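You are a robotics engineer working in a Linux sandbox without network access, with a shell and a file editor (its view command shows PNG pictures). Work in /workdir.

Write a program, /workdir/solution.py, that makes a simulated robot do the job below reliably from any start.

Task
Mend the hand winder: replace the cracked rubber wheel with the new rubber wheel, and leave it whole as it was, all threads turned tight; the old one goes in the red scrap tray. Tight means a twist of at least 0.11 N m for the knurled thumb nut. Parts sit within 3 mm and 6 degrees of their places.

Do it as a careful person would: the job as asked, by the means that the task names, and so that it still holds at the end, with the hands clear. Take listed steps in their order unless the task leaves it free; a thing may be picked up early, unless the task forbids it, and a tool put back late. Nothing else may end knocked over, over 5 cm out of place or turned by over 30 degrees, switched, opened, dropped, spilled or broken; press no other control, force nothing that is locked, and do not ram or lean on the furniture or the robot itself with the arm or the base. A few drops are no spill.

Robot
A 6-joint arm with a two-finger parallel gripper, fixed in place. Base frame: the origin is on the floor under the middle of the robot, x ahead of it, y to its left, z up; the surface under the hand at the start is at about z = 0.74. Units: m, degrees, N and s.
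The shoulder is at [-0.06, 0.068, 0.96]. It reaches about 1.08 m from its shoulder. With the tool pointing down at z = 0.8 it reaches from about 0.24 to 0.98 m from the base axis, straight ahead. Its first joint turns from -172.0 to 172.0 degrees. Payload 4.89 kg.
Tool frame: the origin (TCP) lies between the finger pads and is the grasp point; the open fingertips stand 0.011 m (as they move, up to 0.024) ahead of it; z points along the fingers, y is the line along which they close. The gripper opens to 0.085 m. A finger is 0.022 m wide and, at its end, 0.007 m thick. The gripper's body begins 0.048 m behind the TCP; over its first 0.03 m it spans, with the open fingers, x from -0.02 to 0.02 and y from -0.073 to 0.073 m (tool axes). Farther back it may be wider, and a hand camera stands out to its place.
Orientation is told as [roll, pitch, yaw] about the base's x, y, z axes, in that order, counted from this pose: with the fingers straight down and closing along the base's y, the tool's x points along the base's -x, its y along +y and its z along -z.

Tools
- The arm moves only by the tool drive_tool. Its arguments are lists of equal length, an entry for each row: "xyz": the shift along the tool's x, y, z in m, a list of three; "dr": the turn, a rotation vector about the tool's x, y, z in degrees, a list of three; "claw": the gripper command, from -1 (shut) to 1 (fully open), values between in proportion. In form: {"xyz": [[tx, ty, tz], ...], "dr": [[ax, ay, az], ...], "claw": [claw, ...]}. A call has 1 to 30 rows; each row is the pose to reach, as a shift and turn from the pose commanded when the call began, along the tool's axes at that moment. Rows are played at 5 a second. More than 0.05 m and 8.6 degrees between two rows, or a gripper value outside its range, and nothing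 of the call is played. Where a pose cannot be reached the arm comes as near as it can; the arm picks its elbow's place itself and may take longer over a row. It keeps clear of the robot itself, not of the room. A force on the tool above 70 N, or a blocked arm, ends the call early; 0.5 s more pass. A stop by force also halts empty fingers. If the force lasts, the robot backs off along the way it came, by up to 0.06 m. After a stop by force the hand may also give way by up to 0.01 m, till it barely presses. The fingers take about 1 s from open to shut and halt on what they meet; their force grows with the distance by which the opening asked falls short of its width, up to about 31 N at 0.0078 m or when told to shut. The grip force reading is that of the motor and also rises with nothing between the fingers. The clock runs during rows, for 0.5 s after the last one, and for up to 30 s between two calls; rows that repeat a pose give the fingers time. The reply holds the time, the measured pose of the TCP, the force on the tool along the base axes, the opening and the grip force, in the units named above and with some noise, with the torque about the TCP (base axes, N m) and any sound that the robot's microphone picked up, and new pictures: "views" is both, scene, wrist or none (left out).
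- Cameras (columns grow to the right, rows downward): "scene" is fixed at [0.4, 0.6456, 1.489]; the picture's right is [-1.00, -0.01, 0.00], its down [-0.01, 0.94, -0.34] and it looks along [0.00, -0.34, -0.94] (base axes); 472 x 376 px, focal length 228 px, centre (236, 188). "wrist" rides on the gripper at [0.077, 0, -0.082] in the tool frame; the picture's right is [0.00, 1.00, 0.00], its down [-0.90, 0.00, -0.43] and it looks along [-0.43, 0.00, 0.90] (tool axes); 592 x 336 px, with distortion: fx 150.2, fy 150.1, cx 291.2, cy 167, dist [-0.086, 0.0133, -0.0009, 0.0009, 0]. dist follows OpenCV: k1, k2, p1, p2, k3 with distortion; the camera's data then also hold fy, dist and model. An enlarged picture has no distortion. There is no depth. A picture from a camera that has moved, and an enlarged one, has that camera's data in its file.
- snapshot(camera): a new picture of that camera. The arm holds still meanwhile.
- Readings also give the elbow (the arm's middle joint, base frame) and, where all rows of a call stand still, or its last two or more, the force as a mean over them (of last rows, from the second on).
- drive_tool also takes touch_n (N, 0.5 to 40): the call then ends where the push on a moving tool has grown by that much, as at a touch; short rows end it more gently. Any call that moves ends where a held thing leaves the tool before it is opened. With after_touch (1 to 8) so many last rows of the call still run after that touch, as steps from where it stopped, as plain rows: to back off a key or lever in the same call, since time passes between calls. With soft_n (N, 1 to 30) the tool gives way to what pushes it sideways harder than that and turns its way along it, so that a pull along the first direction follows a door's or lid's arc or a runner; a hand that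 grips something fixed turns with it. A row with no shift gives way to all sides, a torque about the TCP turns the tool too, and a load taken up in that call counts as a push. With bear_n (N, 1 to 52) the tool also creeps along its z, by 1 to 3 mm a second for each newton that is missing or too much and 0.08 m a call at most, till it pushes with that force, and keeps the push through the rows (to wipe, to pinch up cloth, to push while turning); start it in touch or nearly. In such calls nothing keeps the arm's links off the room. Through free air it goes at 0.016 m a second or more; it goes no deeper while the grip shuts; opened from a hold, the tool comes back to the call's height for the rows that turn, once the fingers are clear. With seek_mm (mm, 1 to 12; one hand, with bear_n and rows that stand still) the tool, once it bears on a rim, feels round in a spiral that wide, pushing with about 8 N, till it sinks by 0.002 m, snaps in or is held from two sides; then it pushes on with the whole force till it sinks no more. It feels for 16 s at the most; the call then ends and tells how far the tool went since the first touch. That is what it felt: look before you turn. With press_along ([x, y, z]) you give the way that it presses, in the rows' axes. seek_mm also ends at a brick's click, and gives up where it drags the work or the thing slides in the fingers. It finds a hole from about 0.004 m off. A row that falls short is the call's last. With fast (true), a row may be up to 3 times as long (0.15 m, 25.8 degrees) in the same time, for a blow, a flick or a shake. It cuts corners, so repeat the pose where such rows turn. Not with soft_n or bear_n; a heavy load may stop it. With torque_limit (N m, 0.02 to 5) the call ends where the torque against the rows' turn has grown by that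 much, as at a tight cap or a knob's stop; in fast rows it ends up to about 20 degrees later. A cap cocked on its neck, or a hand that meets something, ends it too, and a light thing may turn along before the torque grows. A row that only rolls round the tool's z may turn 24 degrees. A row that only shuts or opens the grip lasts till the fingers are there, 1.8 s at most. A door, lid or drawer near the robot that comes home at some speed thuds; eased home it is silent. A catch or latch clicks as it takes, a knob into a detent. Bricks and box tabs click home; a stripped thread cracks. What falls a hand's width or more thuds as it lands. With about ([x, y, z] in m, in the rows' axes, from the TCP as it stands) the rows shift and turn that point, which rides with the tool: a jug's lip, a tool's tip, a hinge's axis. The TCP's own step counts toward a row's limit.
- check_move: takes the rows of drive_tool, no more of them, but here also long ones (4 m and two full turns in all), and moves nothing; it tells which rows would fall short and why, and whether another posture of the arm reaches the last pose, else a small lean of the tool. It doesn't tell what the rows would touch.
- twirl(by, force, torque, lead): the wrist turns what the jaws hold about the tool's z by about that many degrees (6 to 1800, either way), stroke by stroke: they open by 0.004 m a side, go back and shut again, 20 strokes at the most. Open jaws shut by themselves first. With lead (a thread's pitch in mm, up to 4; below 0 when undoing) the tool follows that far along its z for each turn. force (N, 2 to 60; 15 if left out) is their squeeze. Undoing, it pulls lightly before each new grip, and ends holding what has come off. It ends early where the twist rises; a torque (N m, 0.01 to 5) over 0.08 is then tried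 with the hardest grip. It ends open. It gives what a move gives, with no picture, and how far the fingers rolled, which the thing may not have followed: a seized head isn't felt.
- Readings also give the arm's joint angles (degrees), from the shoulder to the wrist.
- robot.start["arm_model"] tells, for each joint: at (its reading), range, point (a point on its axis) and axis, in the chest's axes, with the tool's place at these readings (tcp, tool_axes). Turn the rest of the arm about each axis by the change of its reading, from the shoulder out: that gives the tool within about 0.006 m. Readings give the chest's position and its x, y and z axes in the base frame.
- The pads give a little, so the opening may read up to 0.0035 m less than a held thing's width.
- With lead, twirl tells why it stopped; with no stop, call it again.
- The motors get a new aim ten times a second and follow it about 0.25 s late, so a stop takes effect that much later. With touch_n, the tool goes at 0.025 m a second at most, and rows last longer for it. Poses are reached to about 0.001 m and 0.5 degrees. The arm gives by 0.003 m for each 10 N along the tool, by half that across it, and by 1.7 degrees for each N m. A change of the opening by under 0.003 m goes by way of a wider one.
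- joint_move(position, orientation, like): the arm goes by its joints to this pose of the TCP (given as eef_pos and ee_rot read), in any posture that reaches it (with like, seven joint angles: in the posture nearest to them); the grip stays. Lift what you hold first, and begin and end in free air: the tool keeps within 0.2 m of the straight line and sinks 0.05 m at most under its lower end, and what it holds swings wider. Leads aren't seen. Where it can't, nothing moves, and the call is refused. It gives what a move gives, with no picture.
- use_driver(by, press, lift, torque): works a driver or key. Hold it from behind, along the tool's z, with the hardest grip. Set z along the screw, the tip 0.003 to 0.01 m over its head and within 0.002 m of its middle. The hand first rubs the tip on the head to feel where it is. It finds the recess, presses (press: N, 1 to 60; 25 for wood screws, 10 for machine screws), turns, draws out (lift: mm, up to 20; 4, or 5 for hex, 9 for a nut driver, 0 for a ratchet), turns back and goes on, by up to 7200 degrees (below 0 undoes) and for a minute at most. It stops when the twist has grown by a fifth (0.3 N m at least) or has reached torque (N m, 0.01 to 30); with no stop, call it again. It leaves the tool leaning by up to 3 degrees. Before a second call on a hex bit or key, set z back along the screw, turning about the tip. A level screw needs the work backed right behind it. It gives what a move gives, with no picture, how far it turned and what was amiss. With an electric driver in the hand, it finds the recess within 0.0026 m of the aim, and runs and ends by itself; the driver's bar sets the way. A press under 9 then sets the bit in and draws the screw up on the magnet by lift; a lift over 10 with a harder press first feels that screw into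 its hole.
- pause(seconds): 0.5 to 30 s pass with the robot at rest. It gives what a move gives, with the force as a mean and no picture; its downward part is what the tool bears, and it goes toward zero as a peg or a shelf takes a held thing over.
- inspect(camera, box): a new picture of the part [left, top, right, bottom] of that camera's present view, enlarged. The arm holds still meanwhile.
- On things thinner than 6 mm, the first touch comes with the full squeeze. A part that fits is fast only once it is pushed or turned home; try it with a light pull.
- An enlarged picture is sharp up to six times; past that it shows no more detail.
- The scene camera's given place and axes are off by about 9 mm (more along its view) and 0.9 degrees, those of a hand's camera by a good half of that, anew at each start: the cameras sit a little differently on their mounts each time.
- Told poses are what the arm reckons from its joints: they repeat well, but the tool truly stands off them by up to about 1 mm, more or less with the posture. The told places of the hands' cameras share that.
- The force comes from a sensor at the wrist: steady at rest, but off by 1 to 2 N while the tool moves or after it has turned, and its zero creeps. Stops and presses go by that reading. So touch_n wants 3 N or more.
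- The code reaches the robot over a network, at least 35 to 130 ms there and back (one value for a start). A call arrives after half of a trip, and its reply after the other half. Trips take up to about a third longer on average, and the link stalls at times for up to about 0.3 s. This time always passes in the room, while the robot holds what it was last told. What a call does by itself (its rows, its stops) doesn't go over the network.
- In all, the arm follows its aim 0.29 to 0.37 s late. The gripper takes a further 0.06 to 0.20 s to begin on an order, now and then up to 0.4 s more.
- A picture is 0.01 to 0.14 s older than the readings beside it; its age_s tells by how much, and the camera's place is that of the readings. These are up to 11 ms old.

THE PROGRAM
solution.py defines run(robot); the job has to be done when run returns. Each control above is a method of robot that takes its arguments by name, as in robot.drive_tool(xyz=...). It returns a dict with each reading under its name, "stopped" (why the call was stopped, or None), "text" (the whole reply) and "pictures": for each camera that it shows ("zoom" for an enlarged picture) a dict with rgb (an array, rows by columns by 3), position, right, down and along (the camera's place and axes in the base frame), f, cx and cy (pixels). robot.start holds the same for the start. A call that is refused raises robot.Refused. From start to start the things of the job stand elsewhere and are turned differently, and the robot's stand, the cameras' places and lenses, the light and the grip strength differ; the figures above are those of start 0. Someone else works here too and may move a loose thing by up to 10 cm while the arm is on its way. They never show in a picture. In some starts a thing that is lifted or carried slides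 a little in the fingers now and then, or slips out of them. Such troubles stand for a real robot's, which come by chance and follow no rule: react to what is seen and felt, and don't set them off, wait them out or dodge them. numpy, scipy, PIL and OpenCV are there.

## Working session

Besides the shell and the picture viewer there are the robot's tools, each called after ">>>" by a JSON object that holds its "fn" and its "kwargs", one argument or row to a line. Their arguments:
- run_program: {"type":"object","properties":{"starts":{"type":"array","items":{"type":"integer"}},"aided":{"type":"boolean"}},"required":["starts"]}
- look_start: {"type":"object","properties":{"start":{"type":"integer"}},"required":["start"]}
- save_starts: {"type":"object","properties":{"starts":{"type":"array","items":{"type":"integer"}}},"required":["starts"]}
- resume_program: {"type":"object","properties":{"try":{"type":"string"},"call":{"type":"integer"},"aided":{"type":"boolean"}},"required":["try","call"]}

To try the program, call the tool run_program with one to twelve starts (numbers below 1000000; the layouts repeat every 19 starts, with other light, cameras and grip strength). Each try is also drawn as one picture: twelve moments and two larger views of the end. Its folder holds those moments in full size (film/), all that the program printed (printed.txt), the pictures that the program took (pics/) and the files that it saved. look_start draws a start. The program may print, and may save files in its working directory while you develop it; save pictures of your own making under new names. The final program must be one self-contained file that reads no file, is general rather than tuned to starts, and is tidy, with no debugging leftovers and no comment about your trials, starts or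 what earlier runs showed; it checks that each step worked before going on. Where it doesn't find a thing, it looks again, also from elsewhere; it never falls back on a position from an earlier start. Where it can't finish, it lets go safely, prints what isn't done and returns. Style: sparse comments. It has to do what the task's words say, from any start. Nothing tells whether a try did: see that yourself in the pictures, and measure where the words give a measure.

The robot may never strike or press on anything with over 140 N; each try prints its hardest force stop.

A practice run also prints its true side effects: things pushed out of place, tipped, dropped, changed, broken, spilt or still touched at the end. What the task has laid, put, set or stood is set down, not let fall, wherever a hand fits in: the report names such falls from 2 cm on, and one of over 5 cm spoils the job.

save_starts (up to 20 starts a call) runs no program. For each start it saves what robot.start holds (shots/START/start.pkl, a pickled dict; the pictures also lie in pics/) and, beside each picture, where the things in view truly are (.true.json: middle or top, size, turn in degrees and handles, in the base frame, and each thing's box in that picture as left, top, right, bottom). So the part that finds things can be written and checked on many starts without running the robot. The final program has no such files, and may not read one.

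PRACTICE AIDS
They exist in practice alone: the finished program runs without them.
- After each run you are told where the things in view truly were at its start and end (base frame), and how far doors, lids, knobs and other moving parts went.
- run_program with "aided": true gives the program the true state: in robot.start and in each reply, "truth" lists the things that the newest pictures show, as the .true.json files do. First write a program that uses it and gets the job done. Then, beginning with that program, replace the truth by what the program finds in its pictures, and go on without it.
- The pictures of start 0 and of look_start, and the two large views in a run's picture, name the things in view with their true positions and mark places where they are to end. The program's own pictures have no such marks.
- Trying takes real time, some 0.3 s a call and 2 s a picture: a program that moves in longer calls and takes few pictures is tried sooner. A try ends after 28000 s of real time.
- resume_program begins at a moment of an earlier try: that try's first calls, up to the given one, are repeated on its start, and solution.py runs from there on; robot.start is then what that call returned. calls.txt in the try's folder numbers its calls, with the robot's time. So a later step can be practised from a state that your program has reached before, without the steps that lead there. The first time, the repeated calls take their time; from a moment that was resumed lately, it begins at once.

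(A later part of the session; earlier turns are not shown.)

>>> {"fn": "run_program", "kwargs": {
  "starts": [5001,5002,5003,5004,5005,5006,5007,5008,5009,5010,5011,5012]
}}

```text
start 5001: the program ran to its end; ended at 510 s after 296 calls; force stops 0; side effects: none; picture: runs/032_start5001/film.png
truly, at the start (base frame, m): new rubber wheel middle [0.459, 0.42, 0.746], turned -160.0 degrees; brass bobbin middle [0.534, 0.617, 0.775], turned 0.0 degrees; knurled thumb nut middle [0.534, 0.617, 0.788], turned 0.0 degrees; cracked rubber wheel middle [0.534, 0.617, 0.763], turned 0.0 degrees; red scrap tray top [0.664, 0.482, 0.744], turned 180.0 degrees
truly, at the end (base frame, m): knurled thumb nut middle [0.534, 0.617, 0.788], turned 94.0 degrees; cracked rubber wheel middle [0.667, 0.484, 0.75], turned -81.0 degrees; red scrap tray top [0.664, 0.482, 0.744], turned -180.0 degrees; green pattern dial middle [0.213, 0.535, 0.896], turned to -60.0 degrees (shut -60.0, open 60.0); winder crank middle [0.466, 0.617, 0.764], turned to 0.0 degrees (shut 0.0, open 360.0); winder reel middle [0.6, 0.631, 0.779], turned -180.0 degrees; winder leaflet middle [0.515, 0.767, 0.873], turned 0.0 degrees; blue spares tray middle [0.369, 0.482, 0.748], turned 0.0 degrees; red scrap tray middle [0.664, 0.482, 0.752], turned 0.0 degrees; cream lifter lever middle [0.088, 0.576, 0.893], turned to 0.0 degrees (shut 0.0, open 55.0)
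truly, parts that move: green pattern dial turns from -60 (shut) to 60 (open) degrees: -60 at the start, -60 to -60 on the way, -60 at the end; winder crank turns from 0 (shut) to 360 (open) degrees: 0 at the start, 0 to 0 on the way, 0 at the end; cream lifter lever turns from 0 (shut) to 55 (open) degrees: 0 at the start, 0 to 0 on the way, 0 at the end
The winder is mended.

start 5002: the program ran to its end; ended at 634 s after 349 calls; force stops 0; side effects: none; picture: runs/032_start5002/film.png
truly, at the start (base frame, m): new rubber wheel middle [0.293, 0.522, 0.75], turned 115.0 degrees; knurled thumb nut middle [0.484, 0.617, 0.788], turned 0.0 degrees; cracked rubber wheel middle [0.484, 0.617, 0.763], turned 0.0 degrees; red scrap tray top [0.465, 0.48, 0.744], turned -126.0 degrees; cream lifter lever middle [0.038, 0.576, 0.893], turned to 0.0 degrees (shut 0.0, open 55.0); green pattern dial middle [0.163, 0.535, 0.896], turned to -60.0 degrees (shut -60.0, open 60.0); red trip lever middle [-0.056, 0.633, 0.872], slid to 0.0 (shut 0.0, open 0.036); blue spares tray middle [0.268, 0.509, 0.748], turned 8.0 degrees
truly, at the end (base frame, m): knurled thumb nut middle [0.484, 0.617, 0.789], turned 101.0 degrees; cracked rubber wheel middle [0.47, 0.482, 0.75], turned -27.0 degrees; red scrap tray top [0.465, 0.48, 0.744], turned -126.0 degrees; green pattern dial middle [0.163, 0.535, 0.896], turned to -60.0 degrees (shut -60.0, open 60.0); winder crank middle [0.416, 0.617, 0.764], turned to 0.0 degrees (shut 0.0, open 360.0); winder reel middle [0.55, 0.631, 0.779], turned 180.0 degrees; red scrap tray middle [0.465, 0.48, 0.752], turned 54.0 degrees; winder leaflet middle [0.442, 0.788, 0.873], turned -8.0 degrees; blue spares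 tray middle [0.268, 0.509, 0.748], turned 8.0 degrees; cream lifter lever middle [0.038, 0.576, 0.893], turned to 0.0 degrees (shut 0.0, open 55.0)
truly, parts that move: cream lifter lever turns from 0 (shut) to 55 (open) degrees: 0 at the start, 0 to 0 on the way, 0 at the end; green pattern dial turns from -60 (shut) to 60 (open) degrees: -60 at the start, -60 to -60 on the way, -60 at the end; red trip lever slides from 0 (shut) to 36 (open) mm: 0 at the start, 0 to 0 on the way, 0 at the end; winder crank turns from 0 (shut) to 360 (open) degrees: 0 at the start, 0 to 0 on the way, 0 at the end
The winder is mended.

start 5003: the program ran to its end; ended at 644 s after 345 calls; force stops 0; side effects: none; picture: runs/032_start5003/film.png
truly, at the start (base frame, m): new rubber wheel middle [0.28, 0.614, 0.748], turned -86.0 degrees; knurled thumb nut middle [0.434, 0.617, 0.788], turned 0.0 degrees; red scrap tray top [0.445, 0.491, 0.744], turned -122.0 degrees; green pattern dial middle [0.113, 0.535, 0.896], turned to -60.0 degrees (shut -60.0, open 60.0); winder crank middle [0.366, 0.617, 0.764], turned to 0.0 degrees (shut 0.0, open 360.0); blue spares tray middle [0.269, 0.482, 0.748], turned 0.0 degrees; red scrap tray middle [0.445, 0.491, 0.752], turned 58.0 degrees; winder leaflet middle [0.383, 0.793, 0.873], turned -4.0 degrees; winder reel middle [0.5, 0.631, 0.779], turned 180.0 degrees
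truly, at the end (base frame, m): new rubber wheel middle [0.434, 0.617, 0.763], turned -165.0 degrees; knurled thumb nut middle [0.434, 0.617, 0.788], turned -123.0 degrees; cracked rubber wheel middle [0.448, 0.493, 0.75], turned -3.0 degrees; red scrap tray top [0.445, 0.491, 0.744], turned -122.0 degrees; green pattern dial middle [0.113, 0.535, 0.896], turned to -60.0 degrees (shut -60.0, open 60.0); winder crank middle [0.366, 0.617, 0.764], turned to 0.0 degrees (shut 0.0, open 360.0); winder reel middle [0.5, 0.631, 0.779], turned 180.0 degrees; red scrap tray middle [0.445, 0.491, 0.752], turned 58.0 degrees; blue spares tray middle [0.269, 0.482, 0.748], turned 0.0 degrees; winder leaflet middle [0.383, 0.793, 0.873], turned -4.0 degrees; cream lifter lever middle [-0.012, 0.576, 0.893], turned to 0.0 degrees (shut 0.0, open 55.0)
truly, parts that move: green pattern dial turns from -60 (shut) to 60 (open) degrees: -60 at the start, -60 to -60 on the way, -60 at the end; winder crank turns from 0 (shut) to 360 (open) degrees: 0 at the start, 0 to 0 on the way, 0 at the end; cream lifter lever turns from 0 (shut) to 55 (open) degrees: 0 at the start, 0 to 0 on the way, 0 at the end
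Trying again: the fingers missed the new wheel.
Trying again: the hand was stopped on its way.
The winder is mended.

start 5004: the program ran to its end; ended at 713 s after 412 calls; force stops 0; side effects: none; picture: runs/032_start5004/film.png
truly, at the start (base frame, m): new rubber wheel middle [0.531, 0.499, 0.746], turned 31.0 degrees; knurled thumb nut middle [0.534, 0.667, 0.788], turned 0.0 degrees; red scrap tray top [0.664, 0.532, 0.744], turned 180.0 degrees; cream lifter lever middle [0.088, 0.626, 0.893], turned to 0.0 degrees (shut 0.0, open 55.0); green pattern dial middle [0.213, 0.585, 0.896], turned to -60.0 degrees (shut -60.0, open 60.0); red trip lever middle [-0.007, 0.683, 0.872], slid to 0.0 (shut 0.0, open 0.036); blue spares tray middle [0.369, 0.532, 0.748], turned 0.0 degrees
truly, at the end (base frame, m): knurled thumb nut middle [0.534, 0.667, 0.789], turned -81.0 degrees; cracked rubber wheel middle [0.665, 0.533, 0.75], turned -81.0 degrees; red scrap tray top [0.664, 0.532, 0.744], turned -180.0 degrees; green pattern dial middle [0.213, 0.585, 0.896], turned to -60.0 degrees (shut -60.0, open 60.0); winder crank middle [0.466, 0.667, 0.764], turned to 0.0 degrees (shut 0.0, open 360.0); winder reel middle [0.6, 0.681, 0.779], turned -180.0 degrees; blue spares tray middle [0.369, 0.532, 0.748], turned 0.0 degrees; winder leaflet middle [0.562, 0.847, 0.873], turned 3.0 degrees; red scrap tray middle [0.664, 0.532, 0.752], turned 0.0 degrees; cream lifter lever middle [0.088, 0.626, 0.893], turned to 0.0 degrees (shut 0.0, open 55.0)
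truly, parts that move: cream lifter lever turns from 0 (shut) to 55 (open) degrees: 0 at the start, 0 to 0 on the way, 0 at the end; green pattern dial turns from -60 (shut) to 60 (open) degrees: -60 at the start, -60 to -60 on the way, -60 at the end; red trip lever slides from 0 (shut) to 36 (open) mm: 0 at the start, 0 to 0 on the way, 0 at the end; winder crank turns from 0 (shut) to 360 (open) degrees: 0 at the start, 0 to 0 on the way, 0 at the end
Trying again: the thumb nut left the fingers.
The winder is mended.

start 5005: the program ran to its end; ended at 1316 s after 741 calls; force stops 0; side effects: none; picture: runs/032_start5005/film.png
truly, at the start (base frame, m): new rubber wheel middle [0.103, 0.678, 0.746], turned 140.0 degrees; brass bobbin middle [0.284, 0.667, 0.775], turned 0.0 degrees; knurled thumb nut middle [0.284, 0.667, 0.788], turned 0.0 degrees; red scrap tray top [0.414, 0.532, 0.744], turned 180.0 degrees; green pattern dial middle [-0.037, 0.585, 0.896], turned to -60.0 degrees (shut -60.0, open 60.0); cream lifter lever middle [-0.162, 0.626, 0.893], turned to 0.0 degrees (shut 0.0, open 55.0); blue spares tray middle [0.119, 0.532, 0.748], turned 0.0 degrees; winder crank middle [0.216, 0.667, 0.764], turned to 0.0 degrees (shut 0.0, open 360.0); winder leaflet middle [0.231, 0.872, 0.873], turned 0.0 degrees; winder reel middle [0.35, 0.681, 0.779], turned 180.0 degrees
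truly, at the end (base frame, m): brass bobbin middle [0.285, 0.667, 0.775], turned 89.0 degrees; knurled thumb nut middle [0.285, 0.571, 0.747], turned -174.0 degrees; cracked rubber wheel middle [0.418, 0.535, 0.75], turned -65.0 degrees; red scrap tray top [0.414, 0.532, 0.744], turned 180.0 degrees; winder reel middle [0.35, 0.681, 0.779], turned 180.0 degrees; winder crank middle [0.216, 0.667, 0.764], turned to 0.0 degrees (shut 0.0, open 360.0); red scrap tray middle [0.414, 0.532, 0.752], turned 0.0 degrees; green pattern dial middle [-0.037, 0.585, 0.896], turned to -60.0 degrees (shut -60.0, open 60.0); blue spares tray middle [0.119, 0.532, 0.748], turned 0.0 degrees; winder leaflet middle [0.231, 0.872, 0.873], turned 0.0 degrees
truly, parts that move: green pattern dial turns from -60 (shut) to 60 (open) degrees: -60 at the start, -60 to -60 on the way, -60 at the end; cream lifter lever turns from 0 (shut) to 55 (open) degrees: 0 at the start, 0 to 0 on the way, 0 at the end; winder crank turns from 0 (shut) to 360 (open) degrees: 0 at the start, 0 to 0 on the way, 0 at the end
Trying again: the fingers missed the bobbin.
Trying again: the thumb nut jammed above its seat.
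Trying again: the thumb nut jammed above its seat.
Trying again: the thumb nut jammed above its seat.
Trying again: the thumb nut jammed above its seat.
Trying again: the thumb nut jammed above its seat.
Trying again: the thumb nut jammed above its seat.
Trying again: the thumb nut jammed above its seat.
Trying again: the thumb nut jammed above its seat.
Trying again: the thumb nut jammed above its seat.
Trying again: the thumb nut jammed above its seat.
Stopped: it failed too often. Not done: turn the thumb nut tight, check the scrap tray.

start 5006: the program ran to its end; ended at 553 s after 292 calls; force stops 0; side effects: none; picture: runs/032_start5006/film.png
truly, at the start (base frame, m): new rubber wheel middle [0.496, 0.521, 0.746], turned 162.0 degrees; red scrap tray top [0.614, 0.582, 0.744], turned 180.0 degrees; green pattern dial middle [0.163, 0.635, 0.896], turned to -60.0 degrees (shut -60.0, open 60.0); blue spares tray middle [0.319, 0.582, 0.748], turned 0.0 degrees; winder crank middle [0.416, 0.717, 0.764], turned to 0.0 degrees (shut 0.0, open 360.0); winder reel middle [0.55, 0.731, 0.779], turned 180.0 degrees; winder leaflet middle [0.426, 0.883, 0.873], turned -5.0 degrees; red scrap tray middle [0.614, 0.582, 0.752], turned 0.0 degrees
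truly, at the end (base frame, m): knurled thumb nut middle [0.484, 0.717, 0.789], turned 96.0 degrees; cracked rubber wheel middle [0.616, 0.582, 0.75], turned -81.0 degrees; red scrap tray top [0.614, 0.582, 0.744], turned 180.0 degrees; green pattern dial middle [0.163, 0.635, 0.896], turned to -60.0 degrees (shut -60.0, open 60.0); winder crank middle [0.416, 0.717, 0.764], turned to 0.0 degrees (shut 0.0, open 360.0); winder reel middle [0.55, 0.731, 0.779], turned 180.0 degrees; winder leaflet middle [0.426, 0.883, 0.873], turned -5.0 degrees; blue spares tray middle [0.319, 0.582, 0.748], turned 0.0 degrees; red scrap tray middle [0.614, 0.582, 0.752], turned 0.0 degrees; cream lifter lever middle [0.038, 0.676, 0.893], turned to 0.0 degrees (shut 0.0, open 55.0)
truly, parts that move: green pattern dial turns from -60 (shut) to 60 (open) degrees: -60 at the start, -60 to -60 on the way, -60 at the end; winder crank turns from 0 (shut) to 360 (open) degrees: 0 at the start, 0 to 0 on the way, 0 at the end; cream lifter lever turns from 0 (shut) to 55 (open) degrees: 0 at the start, 0 to 0 on the way, 0 at the end
The winder is mended.

start 5007: the program ran to its end; ended at 493 s after 293 calls; force stops 0; side effects: none; picture: runs/032_start5007/film.png
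truly, at the start (base frame, m): new rubber wheel middle [0.3, 0.563, 0.746], turned -149.0 degrees; knurled thumb nut middle [0.434, 0.617, 0.788], turned 0.0 degrees; red scrap tray top [0.564, 0.482, 0.744], turned 180.0 degrees; green pattern dial middle [0.113, 0.535, 0.896], turned to -60.0 degrees (shut -60.0, open 60.0); cream lifter lever middle [-0.012, 0.576, 0.893], turned to 0.0 degrees (shut 0.0, open 55.0); blue spares tray middle [0.269, 0.482, 0.748], turned 0.0 degrees
truly, at the end (base frame, m): knurled thumb nut middle [0.434, 0.617, 0.789], turned -85.0 degrees; cracked rubber wheel middle [0.568, 0.482, 0.75], turned -80.0 degrees; red scrap tray top [0.564, 0.482, 0.744], turned 180.0 degrees; green pattern dial middle [0.113, 0.535, 0.896], turned to -60.0 degrees (shut -60.0, open 60.0); winder crank middle [0.366, 0.617, 0.764], turned to 0.0 degrees (shut 0.0, open 360.0); winder reel middle [0.5, 0.631, 0.779], turned 180.0 degrees; blue spares tray middle [0.269, 0.482, 0.748], turned 0.0 degrees; winder leaflet middle [0.444, 0.805, 0.873], turned -6.0 degrees; red scrap tray middle [0.564, 0.482, 0.752], turned 0.0 degrees; cream lifter lever middle [-0.012, 0.576, 0.893], turned to 0.0 degrees (shut 0.0, open 55.0)
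truly, parts that move: green pattern dial turns from -60 (shut) to 60 (open) degrees: -60 at the start, -60 to -60 on the way, -60 at the end; cream lifter lever turns from 0 (shut) to 55 (open) degrees: 0 at the start, 0 to 0 on the way, 0 at the end; winder crank turns from 0 (shut) to 360 (open) degrees: 0 at the start, 0 to 0 on the way, 0 at the end
The winder is mended.

start 5008: the program ran to its end; ended at 577 s after 320 calls; force stops 0; side effects: none; picture: runs/032_start5008/film.png
truly, at the start (base frame, m): new rubber wheel middle [0.435, 0.43, 0.746], turned -95.0 degrees; knurled thumb nut middle [0.484, 0.617, 0.788], turned 0.0 degrees; red scrap tray top [0.614, 0.482, 0.744], turned 180.0 degrees; green pattern dial middle [0.163, 0.535, 0.896], turned to -60.0 degrees (shut -60.0, open 60.0); cream lifter lever middle [0.038, 0.576, 0.893], turned to 0.0 degrees (shut 0.0, open 55.0); blue spares tray middle [0.319, 0.482, 0.748], turned 0.0 degrees; winder crank middle [0.416, 0.617, 0.764], turned to 0.0 degrees (shut 0.0, open 360.0); winder leaflet middle [0.483, 0.778, 0.873], turned 0.0 degrees; winder reel middle [0.55, 0.631, 0.779], turned 180.0 degrees; red scrap tray middle [0.614, 0.482, 0.752], turned 0.0 degrees
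truly, at the end (base frame, m): knurled thumb nut middle [0.484, 0.617, 0.789], turned 102.0 degrees; cracked rubber wheel middle [0.618, 0.485, 0.75], turned -80.0 degrees; red scrap tray top [0.614, 0.482, 0.744], turned 180.0 degrees; green pattern dial middle [0.163, 0.535, 0.896], turned to -60.0 degrees (shut -60.0, open 60.0); winder crank middle [0.416, 0.617, 0.764], turned to 0.0 degrees (shut 0.0, open 360.0); winder reel middle [0.55, 0.631, 0.779], turned 180.0 degrees; winder leaflet middle [0.483, 0.778, 0.873], turned 0.0 degrees; blue spares tray middle [0.319, 0.482, 0.748], turned 0.0 degrees; red scrap tray middle [0.614, 0.482, 0.752], turned 0.0 degrees; cream lifter lever middle [0.038, 0.576, 0.893], turned to 0.0 degrees (shut 0.0, open 55.0)
truly, parts that move: green pattern dial turns from -60 (shut) to 60 (open) degrees: -60 at the start, -60 to -60 on the way, -60 at the end; cream lifter lever turns from 0 (shut) to 55 (open) degrees: 0 at the start, 0 to 0 on the way, 0 at the end; winder crank turns from 0 (shut) to 360 (open) degrees: 0 at the start, 0 to 0 on the way, 0 at the end
The winder is mended.

start 5009: the program ran to its end; ended at 665 s after 362 calls; force stops 0; side effects: none; picture: runs/032_start5009/film.png
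truly, at the start (base frame, m): new rubber wheel middle [0.629, 0.114, 0.746], turned 91.0 degrees; knurled thumb nut middle [0.767, -0.184, 0.788], turned -90.0 degrees; red scrap tray top [0.654, -0.198, 0.744], turned -170.0 degrees; red scrap tray middle [0.654, -0.198, 0.752], turned 10.0 degrees
truly, at the end (base frame, m): new rubber wheel middle [0.767, -0.184, 0.763], turned 133.0 degrees; brass bobbin middle [0.767, -0.184, 0.775], turned -90.0 degrees; knurled thumb nut middle [0.767, -0.184, 0.789], turned 9.0 degrees; cracked rubber wheel middle [0.659, -0.2, 0.75], turned -90.0 degrees; red scrap tray top [0.654, -0.198, 0.744], turned -170.0 degrees; winder crank middle [0.767, -0.116, 0.764], turned to 0.0 degrees (shut 0.0, open 360.0); winder reel middle [0.781, -0.249, 0.779], turned 90.0 degrees; red scrap tray middle [0.654, -0.198, 0.752], turned 10.0 degrees; green pattern dial middle [0.685, 0.138, 0.896], turned to -60.0 degrees (shut -60.0, open 60.0); blue spares tray middle [0.632, -0.018, 0.748], turned -90.0 degrees; winder leaflet middle [0.946, -0.163, 0.873], turned -87.0 degrees
truly, parts that move: winder crank turns from 0 (shut) to 360 (open) degrees: 0 at the start, 0 to 0 on the way, 0 at the end; green pattern dial turns from -60 (shut) to 60 (open) degrees: -60 at the start, -60 to -60 on the way, -60 at the end; cream lifter lever turns from 0 (shut) to 55 (open) degrees: 0 at the start, 0 to 0 on the way, 0 at the end; spare machine foot holder slides from 0 (shut) to 9 (open) mm: 0 at the start, 0 to 0 on the way, 0 at the end; red trip lever slides from 0 (shut) to 36 (open) mm: 0 at the start, 0 to 0 on the way, 0 at the end
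The winder is mended.

start 5010: the program ran to its end; ended at 578 s after 354 calls; force stops 0; side effects: none; picture: runs/032_start5010/film.png
truly, at the start (base frame, m): new rubber wheel middle [0.404, 0.393, 0.746], turned -110.0 degrees; knurled thumb nut middle [0.584, 0.667, 0.788], turned 0.0 degrees; red scrap tray top [0.714, 0.532, 0.744], turned 180.0 degrees; green pattern dial middle [0.263, 0.585, 0.896], turned to -60.0 degrees (shut -60.0, open 60.0); blue spares tray middle [0.419, 0.532, 0.748], turned 0.0 degrees
truly, at the end (base frame, m): knurled thumb nut middle [0.584, 0.667, 0.788], turned -88.0 degrees; cracked rubber wheel middle [0.719, 0.533, 0.75], turned -79.0 degrees; red scrap tray top [0.714, 0.532, 0.744], turned -180.0 degrees; green pattern dial middle [0.263, 0.585, 0.896], turned to -60.0 degrees (shut -60.0, open 60.0); winder crank middle [0.516, 0.667, 0.764], turned to 0.0 degrees (shut 0.0, open 360.0); winder reel middle [0.65, 0.681, 0.779], turned -180.0 degrees; blue spares tray middle [0.419, 0.532, 0.748], turned 0.0 degrees; winder leaflet middle [0.538, 0.859, 0.873], turned -1.0 degrees; red scrap tray middle [0.714, 0.532, 0.752], turned 0.0 degrees; cream lifter lever middle [0.138, 0.626, 0.893], turned to 0.0 degrees (shut 0.0, open 55.0)
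truly, parts that move: green pattern dial turns from -60 (shut) to 60 (open) degrees: -60 at the start, -60 to -60 on the way, -60 at the end; cream lifter lever turns from 0 (shut) to 55 (open) degrees: 0 at the start, 0 to 0 on the way, 0 at the end; winder crank turns from 0 (shut) to 360 (open) degrees: 0 at the start, 0 to 0 on the way, 0 at the end
Trying again: the fingers missed the bobbin.
The winder is mended.

start 5011: the program ran to its end; ended at 546 s after 301 calls; force stops 0; side effects: none; picture: runs/032_start5011/film.png
truly, at the start (base frame, m): new rubber wheel middle [0.439, 0.551, 0.746], turned -161.0 degrees; brass bobbin middle [0.484, 0.717, 0.775], turned 0.0 degrees; knurled thumb nut middle [0.484, 0.717, 0.788], turned 0.0 degrees; cracked rubber wheel middle [0.484, 0.717, 0.763], turned 0.0 degrees; red scrap tray top [0.614, 0.582, 0.744], turned 180.0 degrees; green pattern dial middle [0.163, 0.635, 0.896], turned to -60.0 degrees (shut -60.0, open 60.0); blue spares tray middle [0.319, 0.582, 0.748], turned 0.0 degrees
truly, at the end (base frame, m): knurled thumb nut middle [0.484, 0.717, 0.789], turned 101.0 degrees; cracked rubber wheel middle [0.62, 0.585, 0.75], turned -82.0 degrees; red scrap tray top [0.614, 0.582, 0.744], turned 180.0 degrees; green pattern dial middle [0.163, 0.635, 0.896], turned to -60.0 degrees (shut -60.0, open 60.0); winder crank middle [0.416, 0.717, 0.764], turned to 0.0 degrees (shut 0.0, open 360.0); winder reel middle [0.55, 0.731, 0.779], turned 180.0 degrees; blue spares tray middle [0.319, 0.582, 0.748], turned 0.0 degrees; winder leaflet middle [0.468, 0.895, 0.873], turned -8.0 degrees; red scrap tray middle [0.614, 0.582, 0.752], turned 0.0 degrees; cream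 lifter lever middle [0.038, 0.676, 0.893], turned to 0.0 degrees (shut 0.0, open 55.0)
truly, parts that move: green pattern dial turns from -60 (shut) to 60 (open) degrees: -60 at the start, -60 to -60 on the way, -60 at the end; winder crank turns from 0 (shut) to 360 (open) degrees: 0 at the start, 0 to 0 on the way, 0 at the end; cream lifter lever turns from 0 (shut) to 55 (open) degrees: 0 at the start, 0 to 0 on the way, 0 at the end
The winder is mended.

start 5012: the program ran to its end; ended at 581 s after 336 calls; force stops 0; side effects: none; picture: runs/032_start5012/film.png
truly, at the start (base frame, m): new rubber wheel middle [0.533, 0.639, 0.746], turned 126.0 degrees; brass bobbin middle [0.534, 0.717, 0.775], turned 0.0 degrees; knurled thumb nut middle [0.534, 0.717, 0.788], turned 0.0 degrees; cracked rubber wheel middle [0.534, 0.717, 0.763], turned 0.0 degrees; red scrap tray top [0.664, 0.582, 0.744], turned 180.0 degrees
truly, at the end (base frame, m): knurled thumb nut middle [0.534, 0.717, 0.789], turned 97.0 degrees; cracked rubber wheel middle [0.666, 0.583, 0.75], turned -77.0 degrees; red scrap tray top [0.664, 0.582, 0.744], turned -180.0 degrees; green pattern dial middle [0.213, 0.635, 0.896], turned to -60.0 degrees (shut -60.0, open 60.0); winder crank middle [0.466, 0.717, 0.764], turned to 0.0 degrees (shut 0.0, open 360.0); winder reel middle [0.6, 0.731, 0.779], turned -180.0 degrees; winder leaflet middle [0.488, 0.885, 0.873], turned -2.0 degrees; blue spares tray middle [0.369, 0.582, 0.748], turned 0.0 degrees; red scrap tray middle [0.664, 0.582, 0.752], turned 0.0 degrees; cream lifter lever middle [0.088, 0.676, 0.893], turned to 0.0 degrees (shut 0.0, open 55.0)
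truly, parts that move: green pattern dial turns from -60 (shut) to 60 (open) degrees: -60 at the start, -60 to -60 on the way, -60 at the end; winder crank turns from 0 (shut) to 360 (open) degrees: 0 at the start, 0 to 0 on the way, 0 at the end; cream lifter lever turns from 0 (shut) to 55 (open) degrees: 0 at the start, 0 to 0 on the way, 0 at the end
The winder is mended.
```

```bash
cd /workdir; ls runs | tail -15; wc -l dev/main.py; cat runs/032_start5005/printed.txt | head -50; wc -l runs/032_start5005/log.txt
```

```text
031_start2281
031_start2319
031_start3117
032_start5001
032_start5002
032_start5003
032_start5004
032_start5005
032_start5006
032_start5007
032_start5008
032_start5009
032_start5010
032_start5011
032_start5012
1229 dev/main.py
Trying again: the fingers missed the bobbin.
Trying again: the thumb nut jammed above its seat.
Trying again: the thumb nut jammed above its seat.
Trying again: the thumb nut jammed above its seat.
Trying again: the thumb nut jammed above its seat.
Trying again: the thumb nut jammed above its seat.
Trying again: the thumb nut jammed above its seat.
Trying again: the thumb nut jammed above its seat.
Trying again: the thumb nut jammed above its seat.
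Trying again: the thumb nut jammed above its seat.
Trying again: the thumb nut jammed above its seat.
Stopped: it failed too often. Not done: turn the thumb nut tight, check the scrap tray.
1309 runs/032_start5005/log.txt
```

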